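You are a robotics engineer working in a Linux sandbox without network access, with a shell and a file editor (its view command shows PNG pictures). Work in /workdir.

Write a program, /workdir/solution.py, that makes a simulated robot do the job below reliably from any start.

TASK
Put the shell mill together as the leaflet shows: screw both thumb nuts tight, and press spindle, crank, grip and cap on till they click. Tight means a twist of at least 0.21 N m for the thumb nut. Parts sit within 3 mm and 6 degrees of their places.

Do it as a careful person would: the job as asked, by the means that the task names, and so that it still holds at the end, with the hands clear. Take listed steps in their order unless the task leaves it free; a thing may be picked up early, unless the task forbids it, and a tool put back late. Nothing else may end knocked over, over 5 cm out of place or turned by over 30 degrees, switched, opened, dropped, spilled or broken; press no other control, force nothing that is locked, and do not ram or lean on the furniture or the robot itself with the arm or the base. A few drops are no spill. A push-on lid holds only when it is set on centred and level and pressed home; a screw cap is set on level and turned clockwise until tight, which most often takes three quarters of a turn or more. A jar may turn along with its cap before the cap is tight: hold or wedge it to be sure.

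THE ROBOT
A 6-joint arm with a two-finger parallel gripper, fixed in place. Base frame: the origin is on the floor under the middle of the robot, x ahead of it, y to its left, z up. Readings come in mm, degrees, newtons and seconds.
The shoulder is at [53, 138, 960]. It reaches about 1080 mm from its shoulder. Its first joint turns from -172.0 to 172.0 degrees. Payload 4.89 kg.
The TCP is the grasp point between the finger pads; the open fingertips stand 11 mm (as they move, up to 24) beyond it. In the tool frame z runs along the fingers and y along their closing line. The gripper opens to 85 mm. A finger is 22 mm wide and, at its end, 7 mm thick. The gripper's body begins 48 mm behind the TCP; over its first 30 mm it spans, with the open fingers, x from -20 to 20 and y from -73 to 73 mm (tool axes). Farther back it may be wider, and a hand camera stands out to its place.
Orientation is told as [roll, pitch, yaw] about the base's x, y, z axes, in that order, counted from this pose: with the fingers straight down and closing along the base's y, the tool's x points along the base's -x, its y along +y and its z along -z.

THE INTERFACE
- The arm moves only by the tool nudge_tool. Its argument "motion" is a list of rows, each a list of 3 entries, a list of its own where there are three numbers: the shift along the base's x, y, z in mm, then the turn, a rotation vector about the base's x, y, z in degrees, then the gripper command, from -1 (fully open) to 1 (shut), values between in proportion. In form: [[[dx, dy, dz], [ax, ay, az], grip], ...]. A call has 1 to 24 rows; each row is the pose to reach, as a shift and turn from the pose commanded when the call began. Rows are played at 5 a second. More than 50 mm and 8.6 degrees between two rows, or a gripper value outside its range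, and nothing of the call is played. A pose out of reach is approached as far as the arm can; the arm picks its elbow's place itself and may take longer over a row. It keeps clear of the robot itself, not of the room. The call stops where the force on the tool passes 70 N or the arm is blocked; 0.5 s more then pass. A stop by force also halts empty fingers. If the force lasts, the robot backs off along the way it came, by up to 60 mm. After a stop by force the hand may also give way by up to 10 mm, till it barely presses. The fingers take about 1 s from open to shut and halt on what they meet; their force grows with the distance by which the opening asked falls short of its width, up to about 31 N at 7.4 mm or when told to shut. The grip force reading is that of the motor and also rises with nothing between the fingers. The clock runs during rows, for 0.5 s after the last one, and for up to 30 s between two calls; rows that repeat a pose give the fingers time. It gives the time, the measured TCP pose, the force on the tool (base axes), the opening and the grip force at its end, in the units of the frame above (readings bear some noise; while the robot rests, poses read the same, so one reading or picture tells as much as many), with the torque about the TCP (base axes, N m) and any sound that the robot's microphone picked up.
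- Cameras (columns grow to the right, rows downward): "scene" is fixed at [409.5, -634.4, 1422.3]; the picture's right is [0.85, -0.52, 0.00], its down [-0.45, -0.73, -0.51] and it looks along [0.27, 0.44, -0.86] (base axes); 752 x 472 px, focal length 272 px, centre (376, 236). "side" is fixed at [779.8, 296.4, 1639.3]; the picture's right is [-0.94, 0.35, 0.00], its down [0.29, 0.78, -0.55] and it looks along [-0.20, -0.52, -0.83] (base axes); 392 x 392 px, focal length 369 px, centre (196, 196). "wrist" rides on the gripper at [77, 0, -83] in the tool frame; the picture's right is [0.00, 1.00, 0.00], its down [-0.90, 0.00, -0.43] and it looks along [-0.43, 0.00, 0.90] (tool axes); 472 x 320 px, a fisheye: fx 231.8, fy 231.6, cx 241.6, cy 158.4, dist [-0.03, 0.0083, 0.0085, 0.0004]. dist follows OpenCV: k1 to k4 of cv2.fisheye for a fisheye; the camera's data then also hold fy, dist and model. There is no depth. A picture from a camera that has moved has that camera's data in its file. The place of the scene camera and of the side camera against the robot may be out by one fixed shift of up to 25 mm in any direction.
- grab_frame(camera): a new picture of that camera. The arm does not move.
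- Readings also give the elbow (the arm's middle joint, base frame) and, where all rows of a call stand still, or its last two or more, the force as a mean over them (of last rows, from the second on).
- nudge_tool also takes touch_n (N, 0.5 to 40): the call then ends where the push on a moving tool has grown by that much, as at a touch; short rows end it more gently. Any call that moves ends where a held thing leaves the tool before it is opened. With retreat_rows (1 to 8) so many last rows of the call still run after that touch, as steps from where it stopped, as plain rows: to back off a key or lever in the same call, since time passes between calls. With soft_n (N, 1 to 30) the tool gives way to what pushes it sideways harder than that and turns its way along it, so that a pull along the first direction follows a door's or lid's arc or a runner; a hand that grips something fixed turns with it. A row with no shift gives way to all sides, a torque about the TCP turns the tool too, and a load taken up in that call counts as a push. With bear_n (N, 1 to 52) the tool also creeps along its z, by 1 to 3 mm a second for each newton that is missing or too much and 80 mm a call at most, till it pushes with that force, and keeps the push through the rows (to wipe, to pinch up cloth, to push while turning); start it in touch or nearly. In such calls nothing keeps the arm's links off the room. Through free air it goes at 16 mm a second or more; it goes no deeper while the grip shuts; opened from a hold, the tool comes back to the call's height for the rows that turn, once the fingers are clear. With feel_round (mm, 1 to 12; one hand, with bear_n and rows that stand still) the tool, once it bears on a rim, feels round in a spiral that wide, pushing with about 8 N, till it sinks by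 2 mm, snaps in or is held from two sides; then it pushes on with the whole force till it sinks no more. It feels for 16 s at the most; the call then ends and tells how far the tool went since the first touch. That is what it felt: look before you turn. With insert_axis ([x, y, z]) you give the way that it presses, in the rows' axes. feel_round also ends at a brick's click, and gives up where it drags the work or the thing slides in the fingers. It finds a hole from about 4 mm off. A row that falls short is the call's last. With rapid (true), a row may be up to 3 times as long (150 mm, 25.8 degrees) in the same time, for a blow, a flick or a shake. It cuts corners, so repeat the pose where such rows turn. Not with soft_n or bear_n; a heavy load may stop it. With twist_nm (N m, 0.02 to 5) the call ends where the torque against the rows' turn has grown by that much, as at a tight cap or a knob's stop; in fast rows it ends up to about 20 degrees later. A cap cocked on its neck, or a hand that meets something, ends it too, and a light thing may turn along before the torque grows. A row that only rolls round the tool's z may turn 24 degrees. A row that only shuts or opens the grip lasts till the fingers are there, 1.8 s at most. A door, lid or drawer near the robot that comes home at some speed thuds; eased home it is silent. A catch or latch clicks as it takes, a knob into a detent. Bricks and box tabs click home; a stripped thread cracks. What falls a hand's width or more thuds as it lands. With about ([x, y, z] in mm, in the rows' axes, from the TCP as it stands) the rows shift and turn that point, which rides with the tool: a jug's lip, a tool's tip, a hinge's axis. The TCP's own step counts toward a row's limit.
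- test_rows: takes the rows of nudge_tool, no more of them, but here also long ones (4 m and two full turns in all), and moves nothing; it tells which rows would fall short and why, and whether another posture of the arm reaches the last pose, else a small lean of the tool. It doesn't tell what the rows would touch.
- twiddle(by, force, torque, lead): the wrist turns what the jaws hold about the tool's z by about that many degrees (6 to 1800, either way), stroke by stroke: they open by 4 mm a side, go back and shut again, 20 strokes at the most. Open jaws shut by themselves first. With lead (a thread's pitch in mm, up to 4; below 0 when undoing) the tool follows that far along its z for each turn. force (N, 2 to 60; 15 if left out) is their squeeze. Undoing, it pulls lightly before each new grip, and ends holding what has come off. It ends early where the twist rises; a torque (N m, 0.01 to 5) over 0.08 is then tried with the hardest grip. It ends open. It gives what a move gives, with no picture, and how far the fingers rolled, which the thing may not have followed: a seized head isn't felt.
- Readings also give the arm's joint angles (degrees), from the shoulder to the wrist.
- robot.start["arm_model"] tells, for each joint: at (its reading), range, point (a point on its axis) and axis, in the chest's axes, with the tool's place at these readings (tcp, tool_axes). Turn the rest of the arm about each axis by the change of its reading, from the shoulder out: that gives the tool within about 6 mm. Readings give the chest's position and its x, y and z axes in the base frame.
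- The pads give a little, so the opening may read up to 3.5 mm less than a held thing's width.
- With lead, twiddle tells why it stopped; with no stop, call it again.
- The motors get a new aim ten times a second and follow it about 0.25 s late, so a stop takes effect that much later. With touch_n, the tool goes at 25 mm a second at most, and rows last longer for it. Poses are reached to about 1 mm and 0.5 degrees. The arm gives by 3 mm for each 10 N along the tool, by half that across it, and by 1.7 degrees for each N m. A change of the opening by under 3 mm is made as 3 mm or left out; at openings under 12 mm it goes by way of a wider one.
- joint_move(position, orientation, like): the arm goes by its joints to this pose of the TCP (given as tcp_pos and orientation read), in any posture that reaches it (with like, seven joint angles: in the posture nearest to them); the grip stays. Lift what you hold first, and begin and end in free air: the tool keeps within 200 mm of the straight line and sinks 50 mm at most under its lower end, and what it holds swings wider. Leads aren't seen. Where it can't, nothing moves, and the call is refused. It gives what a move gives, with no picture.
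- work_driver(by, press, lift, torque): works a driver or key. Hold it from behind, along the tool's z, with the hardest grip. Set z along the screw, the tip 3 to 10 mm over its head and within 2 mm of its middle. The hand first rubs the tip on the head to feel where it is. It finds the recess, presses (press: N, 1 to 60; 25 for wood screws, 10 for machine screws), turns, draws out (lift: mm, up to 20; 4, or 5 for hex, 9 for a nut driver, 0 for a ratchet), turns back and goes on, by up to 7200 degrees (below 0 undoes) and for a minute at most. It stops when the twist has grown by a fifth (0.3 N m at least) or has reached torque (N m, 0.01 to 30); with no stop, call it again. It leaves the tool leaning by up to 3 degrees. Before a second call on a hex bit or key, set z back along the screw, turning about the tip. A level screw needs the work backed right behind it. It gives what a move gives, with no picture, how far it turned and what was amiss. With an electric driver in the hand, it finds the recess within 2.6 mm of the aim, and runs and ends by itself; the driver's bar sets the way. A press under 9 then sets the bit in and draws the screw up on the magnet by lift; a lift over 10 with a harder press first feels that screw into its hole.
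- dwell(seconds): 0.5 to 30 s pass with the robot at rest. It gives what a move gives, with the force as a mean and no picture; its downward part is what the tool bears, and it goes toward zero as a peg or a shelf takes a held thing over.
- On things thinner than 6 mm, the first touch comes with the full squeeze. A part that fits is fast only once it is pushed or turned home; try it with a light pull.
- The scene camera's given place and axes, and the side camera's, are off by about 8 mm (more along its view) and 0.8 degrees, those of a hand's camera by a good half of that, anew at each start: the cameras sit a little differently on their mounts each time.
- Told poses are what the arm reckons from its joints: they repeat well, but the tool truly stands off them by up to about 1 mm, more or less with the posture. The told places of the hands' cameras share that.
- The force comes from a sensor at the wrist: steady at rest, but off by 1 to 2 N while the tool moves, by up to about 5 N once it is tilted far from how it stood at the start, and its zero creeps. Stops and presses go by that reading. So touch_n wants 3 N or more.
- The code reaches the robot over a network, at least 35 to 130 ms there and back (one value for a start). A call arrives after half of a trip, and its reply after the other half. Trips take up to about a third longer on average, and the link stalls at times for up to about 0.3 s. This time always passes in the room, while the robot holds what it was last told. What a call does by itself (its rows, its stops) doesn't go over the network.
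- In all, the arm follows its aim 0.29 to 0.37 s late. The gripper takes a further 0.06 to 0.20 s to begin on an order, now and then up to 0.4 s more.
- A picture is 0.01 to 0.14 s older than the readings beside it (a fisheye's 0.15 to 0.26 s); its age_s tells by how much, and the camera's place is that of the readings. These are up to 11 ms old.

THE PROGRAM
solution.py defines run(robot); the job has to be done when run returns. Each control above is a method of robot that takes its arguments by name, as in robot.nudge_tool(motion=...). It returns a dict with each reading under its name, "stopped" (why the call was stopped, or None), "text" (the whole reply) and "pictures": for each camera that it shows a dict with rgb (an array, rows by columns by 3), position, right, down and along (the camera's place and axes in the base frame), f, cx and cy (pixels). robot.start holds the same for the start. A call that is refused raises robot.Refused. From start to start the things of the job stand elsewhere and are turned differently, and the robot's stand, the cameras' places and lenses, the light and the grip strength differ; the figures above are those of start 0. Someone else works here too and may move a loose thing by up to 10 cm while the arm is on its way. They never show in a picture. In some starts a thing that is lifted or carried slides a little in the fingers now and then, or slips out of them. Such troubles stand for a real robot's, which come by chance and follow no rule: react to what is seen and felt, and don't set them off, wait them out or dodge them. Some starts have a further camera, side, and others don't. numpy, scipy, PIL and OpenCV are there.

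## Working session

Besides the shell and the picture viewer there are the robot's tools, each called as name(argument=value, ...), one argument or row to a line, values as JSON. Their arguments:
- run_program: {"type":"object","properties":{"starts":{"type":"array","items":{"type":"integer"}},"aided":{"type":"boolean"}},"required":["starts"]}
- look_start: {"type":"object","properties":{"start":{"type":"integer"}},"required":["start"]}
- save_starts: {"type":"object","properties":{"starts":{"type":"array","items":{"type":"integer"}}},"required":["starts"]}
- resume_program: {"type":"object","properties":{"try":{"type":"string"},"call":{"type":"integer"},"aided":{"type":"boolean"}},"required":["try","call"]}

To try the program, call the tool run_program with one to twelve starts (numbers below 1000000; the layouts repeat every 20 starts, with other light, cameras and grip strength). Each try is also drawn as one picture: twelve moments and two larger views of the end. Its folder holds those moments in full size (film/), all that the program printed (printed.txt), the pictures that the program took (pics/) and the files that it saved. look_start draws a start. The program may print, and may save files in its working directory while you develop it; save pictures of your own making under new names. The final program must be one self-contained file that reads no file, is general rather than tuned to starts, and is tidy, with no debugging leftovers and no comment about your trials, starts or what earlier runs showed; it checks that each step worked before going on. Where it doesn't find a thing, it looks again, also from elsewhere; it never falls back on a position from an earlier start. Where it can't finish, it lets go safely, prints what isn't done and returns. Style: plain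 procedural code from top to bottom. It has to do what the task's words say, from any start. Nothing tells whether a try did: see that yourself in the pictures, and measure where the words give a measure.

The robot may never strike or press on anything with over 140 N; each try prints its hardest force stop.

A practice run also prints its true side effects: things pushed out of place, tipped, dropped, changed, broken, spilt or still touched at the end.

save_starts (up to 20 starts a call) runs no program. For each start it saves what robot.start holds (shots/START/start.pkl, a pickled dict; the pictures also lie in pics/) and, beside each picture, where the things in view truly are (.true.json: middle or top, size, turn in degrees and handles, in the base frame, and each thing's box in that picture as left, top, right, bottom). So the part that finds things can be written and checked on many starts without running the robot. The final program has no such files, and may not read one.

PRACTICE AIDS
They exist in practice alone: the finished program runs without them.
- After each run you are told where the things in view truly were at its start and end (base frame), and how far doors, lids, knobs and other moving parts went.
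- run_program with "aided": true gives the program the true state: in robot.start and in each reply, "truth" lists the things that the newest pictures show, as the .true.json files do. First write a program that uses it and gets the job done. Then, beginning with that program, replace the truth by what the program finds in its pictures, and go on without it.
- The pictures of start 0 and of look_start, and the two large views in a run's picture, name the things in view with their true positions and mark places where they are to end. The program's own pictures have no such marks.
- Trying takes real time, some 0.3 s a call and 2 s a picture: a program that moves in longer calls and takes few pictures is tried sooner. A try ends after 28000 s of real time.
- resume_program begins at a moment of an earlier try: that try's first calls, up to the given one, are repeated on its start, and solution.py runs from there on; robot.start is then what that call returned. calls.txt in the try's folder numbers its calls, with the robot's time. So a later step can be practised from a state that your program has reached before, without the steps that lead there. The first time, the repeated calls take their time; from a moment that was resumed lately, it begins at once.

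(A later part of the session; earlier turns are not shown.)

```bash
cd /workdir && cat src/g_look.py src/h_handle.py
```

```text
# ---------------------------------------------------------------- looking round

def find_board(views, attempt):
    """Finds the board, the mill on it and the leaflet behind it.  Takes two closer views and adds them to the others."""
    W.parts, W.mount = [], np.eye(4)
    W.fixed = W.clutter = np.full(CELLS, 300, np.float32)
    W.site, _ = search(views, board_marks([25]), np.eye(4), (100, -800, 600, -200), (900, 800, 900, 20), 30 + 40 * attempt)
    near = [look(camera_pose(apply(W.site, (x + 40 * attempt, y, 0)), 90, pitch, 440 / np.sin(np.radians(pitch))))
            for x, y, pitch in ((-90, -60, 75), (60, 160, 48))]
    views += near
    W.site, _ = search(near, board_marks([7, 18]), W.site, (-40, -40, -40, -5), (40, 40, 40, 5))
    W.site, board_share = fit(BOARD_SHAPE, W.site, near, (20, 20, 20, 0.01, 0.01, 3), reaches=(4, 3, 2, 1.5))
    W.mill, mill_share = fit(MILL, W.site, near, (20, 20, 5, 0.01, 0.01, 5))
    say('board', W.site[:3, 3], heading(W.site[:3, 0]), board_share, mill_share)
    if min(board_share, mill_share) < 0.35:
        raise Trouble('the board with the mill was not found')
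    bare = apply(W.site, list(product(range(-300, 301, 20), range(-170, -90, 20), [0])))
    colours = [view.image[tuple(project(view, bare)[in_picture(view, project(view, bare))].astype(int).T[::-1])] for view in near]
    W.white = np.log(np.median(np.vstack(colours), 0) + 6)
    leaflet, _ = search(near, leaflet_marks(), W.site, (-250, 170, -BOARD_THICK, -30), (250, 450, -BOARD_THICK, 30), 8)
    W.leaflet, _ = fit(LEAFLET, leaflet, near, (15, 15, 0.01, 0.01, 0.01, 5), reaches=(8, 6, 4, 3, 2))
    map_fixtures()
    W.clutter = np.full(CELLS, 150, np.float32)
    new_part('mill', W.mill, 'mill').seat = np.eye(4)


def map_fixtures():
    plan, (half, deep, high) = floor_plan(), LEAFLET.size / [2, 2, 1]
    x, y, _ = np.abs(np.moveaxis(apply(inv(W.leaflet) @ W.site, plan), 2, 0))
    tent = np.where(x < half + 10, high * (1 - np.maximum(y - 10, 0) / deep), 0) - BOARD_THICK
    W.fixed = np.maximum(plan[..., 2], tent).astype(np.float32)


def measure_mill(overviews):
    """Looks at the mill from six sides, to learn its place and how the hand camera sits."""
    sides = ((180, 70), (150, 45), (90, 40), (30, 45), (0, 70), (90, 90))
    views = [look(camera_pose(apply(W.mill, (0, 0, 100)), yaw, pitch, 235)) for yaw, pitch in sides]
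    share = calibrate(views, (12, 10, 8, 6, 4, 3, 2, 1.5, 1.5))
    say('cal', share, desc(W.mill), W.mount[:3, 3], rotvec(W.mount), W.bias)
    if share < 0.45:
        raise Trouble('the mill could not be measured')
    for view in overviews:
        view.pose = view.told @ W.mount
    fits = [fit(BOARD_SHAPE, guess, overviews + views, (5, 5, 0.01, 0.01, 0.01, 1), reaches=(8, 6, 4, 3, 2, 1.5), screens=[(MILL, W.mill)])
            for guess in (W.mill, shift(z=W.mill[2, 3] - W.site[2, 3]) @ W.site)]
    W.site, _ = max(fits, key=lambda one: one[1])
    say('site', desc(W.mill))
    place_mill(W.mill)
    map_fixtures()


def place_mill(pose):
    W.mill = pose
    for part in W.parts:
        if part.seat is not None:
            part.pose = pose @ part.seat


def built(but=None):
    """The shapes and poses of the mill and of what is on it."""
    return [(SHAPES[part.kind], part.pose) for part in W.parts if part.seat is not None and part.name != but]


def follow_mill(views):
    """Corrects the mill's place from views of it; gives the share of its edges found."""
    screens = built(but='mill') + ([(SHAPES[W.held.kind], views[0].tool @ W.in_hand)] if W.held else [])
    pose, share = fit(MILL, W.mill, views, (3, 3, 0.01, 0.01, 0.01, 2), screens=screens)
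    doubtful = len(views) == 1 and norm((pose - W.mill)[:3, 3]) > 1.5 and shown('mill', W.mill, views[0], screens) > 0.5 * share
    say('mill', desc(pose), doubtful, round(share, 2))
    if share > 0.4 and not doubtful:
        place_mill(pose)
    return share


def still_there(part, views):
    """Whether the views plainly show a loose part where it is thought to be."""
    near, screens = nearest_views(views, part.pose[:3, 3], 2), screens_for(part.kind, part.pose)
    share = fit(SHAPES[part.kind], part.pose, near, (1, 1, 1, 2, 2, 2), reaches=(2, 1.5, 1.5), screens=screens)[1]
    say('kept', part.kind, round(share, 2), miss(part.kind, part.pose))
    return share > 0.58 and not misled(part.kind, part.pose)


def survey():
    """Passes over the whole table and finds all the parts that are not on the mill yet."""
    W.surveys += 1
    way, y = (1, -50) if W.surveys % 2 else (-1, -30 - 45 * (W.surveys // 2 % 2))
    views = []
    for x in range(-480, 301, 130):
        pose = W.site @ shift(way * (x + 77), y, 227) @ hand(90 - 90 * way)
        wide = cv2.dilate(height_map(), np.ones((9, 9), np.uint8))
        views.append(look(shift(z=max(0, 15 - room([pose], hand_points(85), wide)[0])) @ pose, 85))
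    near = nearest_views(views, W.mill[:3, 3], 3)
    if follow_mill(near) < 0.4:
        starts = [W.mill @ shift(x, y) @ turn(z=yaw) for x, y in product(range(-112, 113, 28), repeat=2) for yaw in (-8, 0, 8)]
        place_mill(settle('mill', locate('mill', starts, near)[1], near))
    W.parts = [part for part in W.parts if part.name or (W.searches < 4 and still_there(part, views))]
    missing = Counter(kind_of(name) for name in ['holder', *PLACES]) - Counter(part.kind for part in W.parts)
    find_parts(missing.elements(), views)


def dark_end_up(pose, views, screens):
    """The spindle's pose, turned end for end if need be so that its dark end is its upper one.

    The bright steel may mirror dark things, so it is the sharp step in the shade that tells.
    """
    def step(end, view):
        side = unit(np.cross(end[:3, 2], view.pose[:3, 3] - end[:3, 3]))
        points = apply(end, np.outer(np.arange(110, 131), UP))
        shade = np.mean([sample(view, view.image.sum(2), points + aside * side) for aside in range(-3, 4)], 0)
        if shade.min() == 0 or screened(view, points, screens).any():
            return 0.55  # between a plain end and a dark one
        return np.convolve(np.log(shade), [-1, -1, -1, 0, 0, 1, 1, 1], 'valid')[3:-3].max()

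    ends = pose, pose @ about(SHAPES['spindle'].middle, turn(x=180))
    say('ends', [[round(step(end, view), 2) for view in views] for end in ends])
    return max(ends, key=lambda end: sum(step(end, view) for view in views))


def refit(kind, pose, views, screens):
    """The best pose near a known one, whichever way up the part may lie."""
    gap = ground_gap(kind, pose)
    for _ in range(2):
        before = inv(W.site) @ pose
        middle, yaw = apply(before, SKINS[kind].mean(0)), heading(before[:3, 2 if kind == 'spindle' else 0])
        starts = [pose, *(lies(kind, middle, yaw) if gap < 25 else [])]
        starts += [pose @ shift(z=z) for z in range(-45, 46, 15)] if kind == 'spindle' else []
        starts += list(tumbled(kind, [apply(pose, SHAPES[kind].middle)] * 150)) if gap > 6 else []
        pose = locate(kind, starts, views, screens, aloft=gap > 6)[1]
        if norm(apply(inv(W.site) @ pose - before, SKINS[kind].mean(0))) < 3:
            break
    return settle(kind, dark_end_up(pose, views, screens) if kind == 'spindle' else pose, views)


def examine(part):
    """Looks at a part from two sides, or more if need be, and fits its pose."""
    kind, shape, views, screens = part.kind, SHAPES[part.kind], [], screens_for(part.kind, part.pose)
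    standing = kind == 'spindle' and tilt(part.pose) < 20 and abs(ground_gap(kind, part.pose)) < 5
    W.misses.append((kind, apply(part.pose, shape.middle)))  # till it has been seen
    for pitch in (55, 55, 65, 45) if standing else (88, 50, 62, 75):
        views.append(look(viewpoint(part, 150 + 0.6 * max(shape.size), pitch, views)))
        if len(views) < 2:
            continue
        if standing:
            pose, _ = fit(shape, part.pose, views, (2, 2, 0.01, 1, 1, 0.01), screens=screens)
        else:
            pose = refit(kind, part.pose, views[-3:], screens)
        shares, gap = [shown(kind, pose, view, screens) for view in views], ground_gap(kind, pose)
        say('examine', kind, desc(pose), np.round(shares, 2), 'gap', round(gap, 1), miss(kind, pose), draw_all(kind, views, pose), keep_views('ex', part, views))
        rests = abs(gap) < 4 or (gap > 0 and len(views) > 2)
        if rests and min(shares[-2:]) > 0.4 and np.mean(shares[-3:]) > 0.75 - 0.065 * len(views):
            part.pose = pose
            W.misses.pop()
            return
        if max(shares[-2:]) < 0.3 or shares[-1] < 0.12:
            break
    raise Lost(f'the {kind} is not where it was seen')


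def mill_views():
    """Two views from high over the mill, always from the same places."""
    return [look(camera_pose(apply(W.site, (0, 0, 120)), 90, pitch, 270), 85) for pitch in (58, 90)]


def changes(old, new):
    """How surely each pixel differs between two views from one place (0 to 1)."""
    before, after, near = light(old), light(new), np.ones((3, 3))
    excess = np.maximum(0, np.maximum(after - cv2.dilate(before, near), cv2.erode(before, near) - after))
    return np.clip(cv2.GaussianBlur(np.minimum(norm(excess * [1, 2, 2], axis=2), 0.4), (0, 0), 1.5) / 0.25 - 0.2, 0, 1)


def find_fallen(part):
    """Looks for a fallen part on and round the mill, where the views of that have changed; tells whether it is there."""
    kind, shape, views = part.kind, SHAPES[part.kind], mill_views()
    layers = [changes(old, new) for old, new in zip(W.before, views)]
    for view, layer in zip(views, layers):  # edges that were there before are not the part's
        fresh = cv2.GaussianBlur(cv2.dilate(layer, np.ones((9, 9))), (0, 0), 2)[..., None]
        view.image = fresh * view.image + (1 - fresh) * cv2.GaussianBlur(view.image, (0, 0), 5)
        view.edges = edge_field(view.image)
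    points, heights = W.random.choice(SKINS[kind], 60), cv2.dilate(height_map(without=part), np.ones((5, 5), np.uint8))

    def changed(places):
        return sum(weight * sample(view, layer, places) for weight, view, layer in zip((0.4, 0.6), views, layers))

    def cover(poses):
        afloat = np.clip(room(poses, points, heights) / 15, 0, 1)
        return changed(points @ np.swapaxes(poses[:, :3, :3], 1, 2) + poses[:, None, :3, 3]).mean(1) * (1 - afloat)

    spots = apply(W.mill, list(product(range(-130, 131, 5), range(-130, 131, 5), range(5, 215, 6))))
    odds = changed(spots) ** 8
    say('fallen odds', kind, odds.sum(), keep_views('fallen', part, views))
    if odds.sum() < 0.5:
        return False
    poses = tumbled(kind, W.random.choice(spots, 300, p=odds / odds.sum()))
    for size in np.linspace(1, 0.2, 40):
        steps = size * W.random.normal(size=(len(poses), 6))
        tries = poses @ np.array([shift(*5 * step[:3]) @ about(shape.middle, turn(*8 * step[3:])) for step in steps])
        poses = np.where((cover(tries) > cover(poses))[:, None, None], tries, poses)
    _, pose, share = locate(kind, poses[np.argsort(-cover(poses))[:200]], views, built(), aloft=True)
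    say('fallen', kind, desc(pose), round(share, 2), cover(pose[None]), miss(kind, pose), draw_all('fallen_' + kind, views, pose))
    if share < 0.45 or cover(pose[None])[0] < 0.3:
        return False
    W.parts = [other for other in W.parts if other is not part] + [part]
    part.pose, part.name, part.seat = pose, None, None
    return True


def shown(kind, pose, view, screens=()):
    """The share of a part's edges that a view shows at this pose."""
    return fit(SHAPES[kind], pose, [view], (0.1, 0.1, 0.1, 0.1, 0.1, 0.1), reaches=(2,), screens=screens)[1]


# ---------------------------------------------------------------- taking and setting down

LARGE = ('drawer', 'hopper', 'bar', 'crank')  # one view tells well how these sit in the hand


def seen_in_hand(view):
    """The held part's pose in the tool's frame as one view shows it, and the share of its edges found."""
    reaches = (12, 9, 6, 4, 3, 2, 1.5) if W.held.kind in LARGE else (6, 4, 3, 2, 1.5, 1.5)
    pose, share = fit(SHAPES[W.held.kind], view.tool @ W.in_hand, [view], (3, 1, 2, 2, 4, 1), view.tool, reaches, built())
    say('in hand', W.held.kind, *in_hand_report(view, pose, share))
    return inv(view.tool) @ pose, share


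def take(part, grasp, opening):
    """Grips a part and lifts it."""
    kind, goal = part.kind, part.pose @ grasp.swing @ grasp.pose
    say('take', kind, grasp.point, grasp.yaw, round(180 - tilt(grasp.pose)), 'hand tilt', round(180 - tilt(goal)), opening, round(grasp.cost, 1))
    view = look(goal @ shift(z=-45), opening)
    pose, share = fit(SHAPES[kind], part.pose, [view], (2, 2, 0.2, 0.5, 0.5, 2), screens=screens_for(kind, part.pose))
    say('still there', round(share, 2), (pose - part.pose)[:3, 3])
    if share < 0.35 or norm(apply(pose - part.pose, grasp.point)) > 3:
        raise Trouble(f'the {kind} has moved')
    move(goal @ shift(z=-8), 5, touch_n=8) or move(goal, 3, rest=1, touch_n=6)
    blocked = norm((W.tool - goal)[:3, 3]) > 2.5
    if not blocked:
        set_opening(0, soft_n=8)
    if blocked or not max(grasp.width - 7, 1.5) < W.width < grasp.width + 5:
        part.bad_holds.append(goal)
        let_go(opening)
        raise Trouble(f'the {kind} could not be gripped')
    view = snap()
    W.held, W.grasp, W.in_hand = part, grasp, inv(view.tool) @ part.pose @ grasp.swing
    W.in_hand = shift(y=-apply(W.in_hand, grasp.point)[1]) @ W.in_hand
    W.first_seen = seen_in_hand(view)
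    gap = ground_gap(kind, part.pose)
    if move(shift(z=215 - gap) @ W.aim, 6, rest=1, soft_n=2.5) if gap > 30 else move(shift(z=40) @ W.aim, 6, rest=1):
        raise Trouble(f'the {kind} did not come up')


def follow_held(view):
    """Corrects how the held part sits in the hand; gives up the hold if that has changed much."""
    (first, first_share), (now, share) = W.first_seen, seen_in_hand(view)
    middle = SHAPES[W.held.kind].middle
    slid = [max(norm(apply(now - before, middle)) / 2.2, norm(rotvec(now @ inv(before))) / 4) for before in (W.in_hand, first)]
    say('slid', round(min(slid) * 2.2, 1), 0, round(first_share, 2), round(share, 2))
    if share < 0.55 * first_share:
        raise Trouble(f'the {W.held.kind} has slid in the fingers')
    if W.held.kind in LARGE or (share > 0.8 and slid[0] > 0.8):
        W.in_hand = now
    elif W.held.kind != 'spindle' and min(slid) > 1:
        W.in_hand = now if slid[0] < slid[1] else now @ inv(first) @ W.in_hand
    W.first_seen = now, share


def tool_for(pose):
    """Where the tool is when the held part is at this pose."""
    return pose @ inv(W.in_hand)


def let_go(opening, back=30):
    if W.held:
        W.held.pose, W.held = W.tool @ W.in_hand, None
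    set_opening(opening)
    move(W.aim @ shift(z=-back), 6, rest=1)


def in_drawer_lane(points):
    """Which points of the base frame lie in the way along which the drawer goes in."""
    x, y, z = np.moveaxis(apply(inv(W.mill), points), -1, 0)
    return (np.abs(x) < 62) & (y > -208) & (y < -70) & (z > 8)


def free_spots():
    """A map of the distance to the nearest thing or edge, and the roomiest spots on the board."""
    plan = floor_plan()
    lane = cv2.dilate(in_drawer_lane(apply(shift(z=20) @ W.site, plan)).astype(np.uint8), np.ones((15, 15))) > 0
    lane &= not any(part.name == 'drawer' for part in W.parts)
    heights = height_map()
    near_tall = cv2.dilate((heights > 60).astype(np.uint8), np.ones((31, 31))) > 0
    space = CELL * cv2.distanceTransform(((heights == 0) & (plan[..., 2] == 0) & ~lane & ~near_tall).astype(np.uint8), cv2.DIST_L2, 3)
    spots = plan[::8, ::8].reshape(-1, 3)
    worth = np.minimum(space[cells(spots)], 60) - 0.04 * norm(spots - apply(inv(W.site), W.tool[:3, 3]), axis=1)
    return space, spots[np.argsort(-np.where(space[cells(spots)] > 12, worth, -1e3))[:50]]


def set_down():
    """Stands the held part on a free spot of the board, as near to upright (the spindle to flat) as the hand allows."""
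    part, points = W.held, SKINS[W.held.kind]
    widths, (space, spots), heights = (W.width, W.width + 7), free_spots(), height_map()
    axis = np.array([1, 0, 0]) if part.kind in ('bar', 'crank') else unit(W.in_hand[1, :3] * [1, 1, 0])
    wanted = 90 if part.kind == 'spindle' else 0
    ways = [turn(*axis * angle) for angle in sorted(range(-180, 180, 3), key=lambda angle: abs(abs(angle) - wanted))]
    fingers = np.vstack([hand_points(width) for width in widths])
    for way in ways:
        x, y, _ = apply(way, points.mean(0))
        way = shift(-x, -y, -apply(way, points)[:, 2].min()) @ way
        if tilt(tool_for(way)) < 112 or np.any(apply(tool_for(way), fingers)[:, 2] < np.where(fingers[:, 2] < 2, 5, 0.5)):
            continue
        local = np.array([shift(*spot) @ turn(z=yaw) @ way for spot in spots for yaw in range(0, 360, 30)])
        spare = space[cells(points[::7] @ np.swapaxes(local[:, :3, :3], 1, 2) + local[:, None, :3, 3])].min(1)
        tools = tool_for(W.site @ local)
        good = np.flatnonzero(spare > 6)
        good = good[hand_fits(tools[good], widths, heights, 0.3)] if len(good) else good
        if len(good):
            costs = awkwardness(tools[good]) - np.minimum(spare[good], 40) / 4
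            costs += np.abs(arm_angles(tools[good])[0] - W.angles).max(1) / 40
            if costs.min() < 100:
                goal = tools[good[costs.argmin()]]
                break
    else:
        raise Trouble(f'there is no room to put the {part.kind} down')
    say('set down', part.kind, desc(goal @ W.in_hand), 'hand tilt', round(180 - tilt(goal)))
    travel(shift(z=25) @ goal)
    move(shift(z=6) @ goal, 4, touch_n=4) or move(shift(z=-8) @ goal, 1.5, touch_n=3.5)
    let_go(widths[1], 35)
    if tilt(part.pose) < 55 and not wanted:
        level = turn(z=heading(part.pose[:3, 0])) @ shift(*-points.mean(0))
        part.pose = shift(*apply(part.pose, points.mean(0))) @ level
        part.pose = shift(z=-ground_gap(part.kind, part.pose)) @ part.pose


def push_ways(part):
    """The ways in which the shut fingers can push a hemmed-in part free, the best first: their first and last pose."""
    heights, points = height_map(without=part), apply(inv(W.site) @ part.pose, SKINS[part.kind])
    middle, level, top = points.mean(0), ground(points.mean(0)), points[:, 2].max()
    even = (heights == level) & (floor_plan()[..., 1] > TABLE_FRONT + 15)
    space, ways = CELL * cv2.distanceTransform(even.astype(np.uint8), cv2.DIST_L2, 5), []
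    for length, yaw in product((16, 26, 36, 46), range(0, 360, 15)):
        frame = shift(*middle[:2]) @ turn(z=yaw)
        spare = space[cells(points + np.linspace(0, length, 6)[:, None, None] * frame[:3, 0])]
        if spare[0].min() < 12 and spare[-1].min() > 14 and np.diff(np.sum(spare == 0, 1)).max() <= 0:
            ahead, aside, _ = apply(inv(frame), points).T
            rear = ahead[np.abs(aside) < 10].min() - 11
            ways += [(length + 3 * tip, [W.site @ frame @ shift(rear + gone, 0, tip + fingertip(0)) @ hand(side) for gone in (-4, length / 2, length)])
                     for tip in np.arange(level + 1.2, min(top - 2.5, level + 14), 2) for side in (0, 180)]
    paths = np.reshape([path for _, path in sorted(ways, key=lambda way: way[0])], (-1, 3, 4, 4))
    for step in range(3):
        paths = paths[hand_fits(paths[:, step], [0], heights, 0.9)] if len(paths) else paths
    return paths[:, ::2]


def push(part, start, end):
    """Pushes a part along the ground."""
    way = (end - start)[:3, 3]
    say('push', part.kind, way @ W.site[:3, :3], desc(start), true_pose(part.kind))
    travel(shift(z=45) @ start, 0)
    if move(shift(z=6) @ start, 5, touch_n=5) or move(start, 1.5, rest=1, touch_n=4):
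        move(shift(z=1) @ W.aim, rest=1)
    move(shift(*way) @ W.aim, 3, rest=1, touch_n=10)
    part.pose = shift(*unit(way) * ((W.tool - start)[:3, 3] @ unit(way) - 4)) @ part.pose
    move(shift(*-4 * unit(way)) @ W.aim)
    move(shift(z=45) @ W.aim, 8, rest=1)


def make_room(part):
    """Moves a hemmed-in part or one that lies close to it; tells whether there was a way to."""
    def gap(other):
        return cdist(*[apply(one.pose, SKINS[one.kind][::5]) for one in (part, other)]).min()

    near = sorted((other for other in W.parts if other is not part and not other.name and gap(other) < 25), key=gap)
    for other in near:
        examine(other)
        holds = rank_holds(other, moving_holds(other))
        if holds and holds[0][0].firm:
            take(other, *holds[0])
            set_down()
            return True
    for other in [part, *near]:
        for start, end in push_ways(other):
            push(other, start, end)
            return True
    return False


def move_aside(part):
    """Takes a part from where it lies and stands it on a free spot, or else makes room for the fingers round it."""
    holds = rank_holds(part, moving_holds(part))
    if not (holds and holds[0][0].firm) and make_room(part):
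        return
    if not holds:
        raise Trouble(f'the fingers have no room at the {part.kind}')
    take(part, *holds[0])
    set_down()


def has_fallen_home(part, name):
    """Whether a part that slipped out of the fingers has slid down to its seat by itself."""
    if part.kind in ('drawer', 'spindle'):
        return False
    off = inv(W.mill @ PLACES[name]) @ settle(part.kind, part.pose, [])
    askew = heading(off[:3, 0]) if part.kind == 'crank' else 0
    return norm(off[:2, 3]) < 3 and off[2, 3] < ENTRIES[part.kind][2] + 3 and max(tilt(off), abs(askew)) < 8


def fetch(name):
    """Finds the part for a step and takes it in a hold with which it can go on; gives it and its seat on the mill."""
    kind = kind_of(name)
    loose = [part for part in W.parts if part.kind == kind and not part.name]
    if not loose:
        raise Lost(f'the {kind} was not found')
    part = min(loose, key=lambda one: (one is not W.fallen, tilt(one.pose)))
    spindle = next((one for one in W.parts if one.name == 'spindle' and kind != 'nut'), None)
    for _ in range(6):
        examine(part)
        if has_fallen_home(part, name):
            return part, PLACES[name]
        heights = height_map(without=spindle)
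        for grasp, opening in rank_holds(part, fitting_holds(kind))[:200]:
            seat = seat_for(name, grasp, heights)
            if seat is not None:
                take(part, grasp, opening)
                return part, seat
        move_aside(part)
    raise Trouble(f'the {kind} could not be turned the right way up')
```

```bash
cd /workdir && cat sub.py both.sh build.sh && cat t_sp3.py && python3 final.py /tmp/x.py && awk 'length>120 {print FILENAME": "FNR": "length}' src/*.py | wc -l; grep -n -v '^\s*say(' src/*.py | awk -F: '{l=$0; sub(/^[^:]*:[^:]*:/,"",l); if (length(l)>120) print $1":"$2": "l}'
```

```text
def sub(f,a,b,n=1):
    f='/workdir/src/'+[x for x in __import__('os').listdir('/workdir/src') if x.startswith(f)][0] if '.' not in f else f
    s=open(f).read(); assert s.count(a)==1 or (n==0 and s.count(a)),(f,a,s.count(a)); open(f,'w').write(s.replace(a,b))
#!/bin/bash
# both.sh script arg : runs layouts 0-9 and 10-19 in parallel
export OMP_NUM_THREADS=1 OPENBLAS_NUM_THREADS=1
python3 "$@" $(seq 0 9) > /tmp/a.txt 2>&1 & python3 "$@" $(seq 10 19) > /tmp/b.txt 2>&1; wait; cat /tmp/a.txt /tmp/b.txt | sed 's/  */ /g'
#!/bin/bash
cd /workdir; cat src/*.py dev.py "$@" > solution.py; python3 -m py_compile solution.py
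import sys
exec(open('t_dry.py').read().split("if __name__")[0])
def say(*a):
    if a[0] in ('set down','TROUBLE','push','take') and a[1]=='spindle': LOG.append(' '.join(str(x) for x in a))
rng=np.random.default_rng(1)
for s in map(int,sys.argv[2:]):
  for rep in range(2):
    vars(W).update(pickle.load(open(f'v/world{s}.pkl','rb'))); W.robot=R(); W.fallen=None; W.troubles=[]; W.searches=0; W.random=np.random.default_rng(0); [setattr(p,'bad_holds',[]) for p in W.parts]; W.opening=85; W.expect=0; W.clicks=0; W.rows=0; LOG.clear(); t0=time.time()
    play([W.site@shift(300,-50,227)@hand(0)])
    mount([p for p in W.parts if p.kind=='drawer'][0],'drawer',PLACES['drawer'])
    sp=[p for p in W.parts if p.kind=='spindle'][0]; H=height_map(without=sp)
    while 1:
        p=W.site@shift(rng.uniform(-300,200),rng.uniform(-170,150),5)@turn(z=rng.uniform(0,360))@turn(y=90)@shift(z=-71)
        p=shift(z=-ground_gap('spindle',p))@p
        if room([p],SKINS['spindle'],H)[0]>-.5: break
    sp.pose=p; d=desc(p)
    try: do_step('spindle'); r='ok seat yaw %d'%((heading(sp.seat[:3,0])+W.grasp.yaw)%360)
    except Trouble as t: r='!!! '+str(t)
    print(s,d,r,f'{time.time()-t0:.0f}s'); print('\n'.join('     '+l for l in LOG),flush=True)
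undefined set()
lines 1827 longest 151 over 120: 38
42
src/b_models.py:67:     'hopper': mesh(lathe([(25, 0), (28.3, 0), (28.3, 11.5), (43, 33.5), (43, 46), (40, 46), (40, 35), (25, 12)], sides=40)),
src/b_models.py:90:            'hopper': (102, -2, 4), 'bar': (56, -2, 4), 'nut': (18, 5, 12.5), 'spacer': (46, -2, 5), 'crank': (23, -1, 6),
src/b_models.py:110:         solids += [block((-11 - spare, 11 + spare), (side * (half - spare), side * (half + 7 + spare)), (tip - 38, tip)),
src/c_fit.py:105:     colours = colours ** 2 / (colours.mean((1, 2), keepdims=True) + 0.6 * colours.max((1, 2), keepdims=True))  # as light
src/d_motion.py:28:     base = np.degrees(np.arctan2(wrists[:, 1], wrists[:, 0]) - np.arcsin(133 / np.maximum(norm(wrists[:, :2], axis=1), 140)))
src/d_motion.py:41:     within = np.all((angles + slack > [-102, -80, 22, -40, 25, -160]) & (angles - slack < [160, 100, 150, 240, 155, 160]), 1)
src/d_motion.py:230:     costs = np.abs(angles - W.angles).max(1) / 12 + np.abs(choices[:, 1] - pitch) / 4 + 20 * choices[:, 2] + 30 * blocked
src/d_motion.py:234:         costs += 25 * (unit((eyes - target) @ counts) @ unit((view.pose[:3, 3] - target) @ counts) > np.cos(np.radians(32)))
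src/e_table.py:31:     """The upright pose, between bounds in a frame, at which most marks (x, y, z, tint) show their tint; and that share."""
src/e_tparts.py:25:         cv2.fillConvexPoly(mask, cv2.convexHull(project(view, apply(view.tool, skin(mesh(solid), 12))).astype(np.int32)), 1)
src/e_tparts.py:45:                 level[side] = (cv2.blur(flat[..., 0] * weight, (size, size)) / (cv2.blur(weight, (size, size)) + 1e-4))[side]
src/e_uparts.py:22:          'crank': (None, 115, 16), 'nut': ((0.24, 0.9), 27, 27), 'holder': ((0.26, 0.38), 38, 38), 'spindle': (None, 142, 11),
src/e_uparts.py:40:         gap = np.hypot(x, y) - width / 2 if length == width else np.maximum(abs(along) - length / 2, abs(across) - width / 2)
src/e_uparts.py:47:             found.append((*(CORNER + CELL * (np.array([i, j]) + 0.5)), headings[np.argmax([s[i, j] for s in scores])], best[i, j]))
src/e_uparts.py:70:         turns = [turn(z=angle) @ turn(y=slope) for slope in slopes for angle in range(0, 360, 24 if slope % 180 else 360)]
src/e_uparts.py:71:         turns += [shift(x, y) for x, y in product(max(11, LOOKS[kind][1] / 3.5) * np.array([-1, 0, 1]), repeat=2) if x or y]
src/e_uparts.py:121:         fits = [fit(SHAPES[kind], pose, views, (6, 6, 3, 20, 20, 20), reaches=reaches, screens=screens) for pose in starts]
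src/e_uparts.py:150:     cv2.fillConvexPoly(covered, cv2.convexHull(np.stack(cells(np.vstack([points, cast[points[:, 2] < 110]]))[::-1], 1).astype(np.int32)), 1)
src/e_uparts.py:192:         pose, share = fit(SHAPES['spindle'], holder.pose, near, (2, 2, 0.01, 1, 1, 0.01), screens=screens_for('spindle', holder.pose))
src/f_grasp.py:18:     return SimpleNamespace(pose=pose, width=width, cost=cost, point=np.array(point, float), yaw=yaw, swing=swing, firm=firm)
src/f_grasp.py:30:         touching = np.mean((np.abs(on_pad[:, 0]) < 10.5) & (on_pad[:, 2] < tip) & (on_pad[:, 2] > tip - 37)) * (high - low)
src/f_grasp.py:76:                 for off, yaw, roll, lean, depth in product(range(-56, 57, 14), (0, 180), (0, 8, -8), (90, -90), (4, 3, 2))]
src/f_grasp.py:78:         return round_holds(part.kind, (0, 20, -20, 35, -35, 48, 65, 80, -48, -65, 95, -80, 115, -95, 135, -115), 1.5, 2.5)
src/f_grasp.py:83:     for (rank, x), end, lean, askew, contact in product(enumerate(places), (0, 180), (0, 20, -20, 35), range(-27, 28, 9), (6.5, 5, 3.5)):
src/f_grasp.py:114:     return np.abs(angles[:, 5]) / 60 + np.abs(angles[:, 4] - 90) / 40 + np.clip(55 - farthest[:, 2], 0, None) / 6 + 1e3 * ~within
src/f_grasp.py:132:         fits = hand_fits(W.mill @ shift(z=max(stop, 0)) @ seats @ grasp.pose, [grasp.width, grasp.width + 10], heights, -1.5)
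src/g_look.py:4:     """Finds the board, the mill on it and the leaflet behind it.  Takes two closer views and adds them to the others."""
src/g_look.py:7:     W.site, _ = search(views, board_marks([25]), np.eye(4), (100, -800, 600, -200), (900, 800, 900, 20), 30 + 40 * attempt)
src/g_look.py:18:     colours = [view.image[tuple(project(view, bare)[in_picture(view, project(view, bare))].astype(int).T[::-1])] for view in near]
src/g_look.py:44:     fits = [fit(BOARD_SHAPE, guess, overviews + views, (5, 5, 0.01, 0.01, 0.01, 1), reaches=(8, 6, 4, 3, 2, 1.5), screens=[(MILL, W.mill)])
src/g_look.py:68:     doubtful = len(views) == 1 and norm((pose - W.mill)[:3, 3]) > 1.5 and shown('mill', W.mill, views[0], screens) > 0.5 * share
src/g_look.py:94:         starts = [W.mill @ shift(x, y) @ turn(z=yaw) for x, y in product(range(-112, 113, 28), repeat=2) for yaw in (-8, 0, 8)]
src/g_look.py:172:     """Looks for a fallen part on and round the mill, where the views of that have changed; tells whether it is there."""
src/h_handle.py:9:     pose, share = fit(SHAPES[W.held.kind], view.tool @ W.in_hand, [view], (3, 1, 2, 2, 4, 1), view.tool, reaches, built())
src/h_handle.py:44:     slid = [max(norm(apply(now - before, middle)) / 2.2, norm(rotvec(now @ inv(before))) / 4) for before in (W.in_hand, first)]
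src/h_handle.py:80:     space = CELL * cv2.distanceTransform(((heights == 0) & (plan[..., 2] == 0) & ~lane & ~near_tall).astype(np.uint8), cv2.DIST_L2, 3)
src/h_handle.py:97:         if tilt(tool_for(way)) < 112 or np.any(apply(tool_for(way), fingers)[:, 2] < np.where(fingers[:, 2] < 2, 5, 0.5)):
src/h_handle.py:134:             ways += [(length + 3 * tip, [W.site @ frame @ shift(rear + gone, 0, tip + fingertip(0)) @ hand(side) for gone in (-4, length / 2, length)])
```

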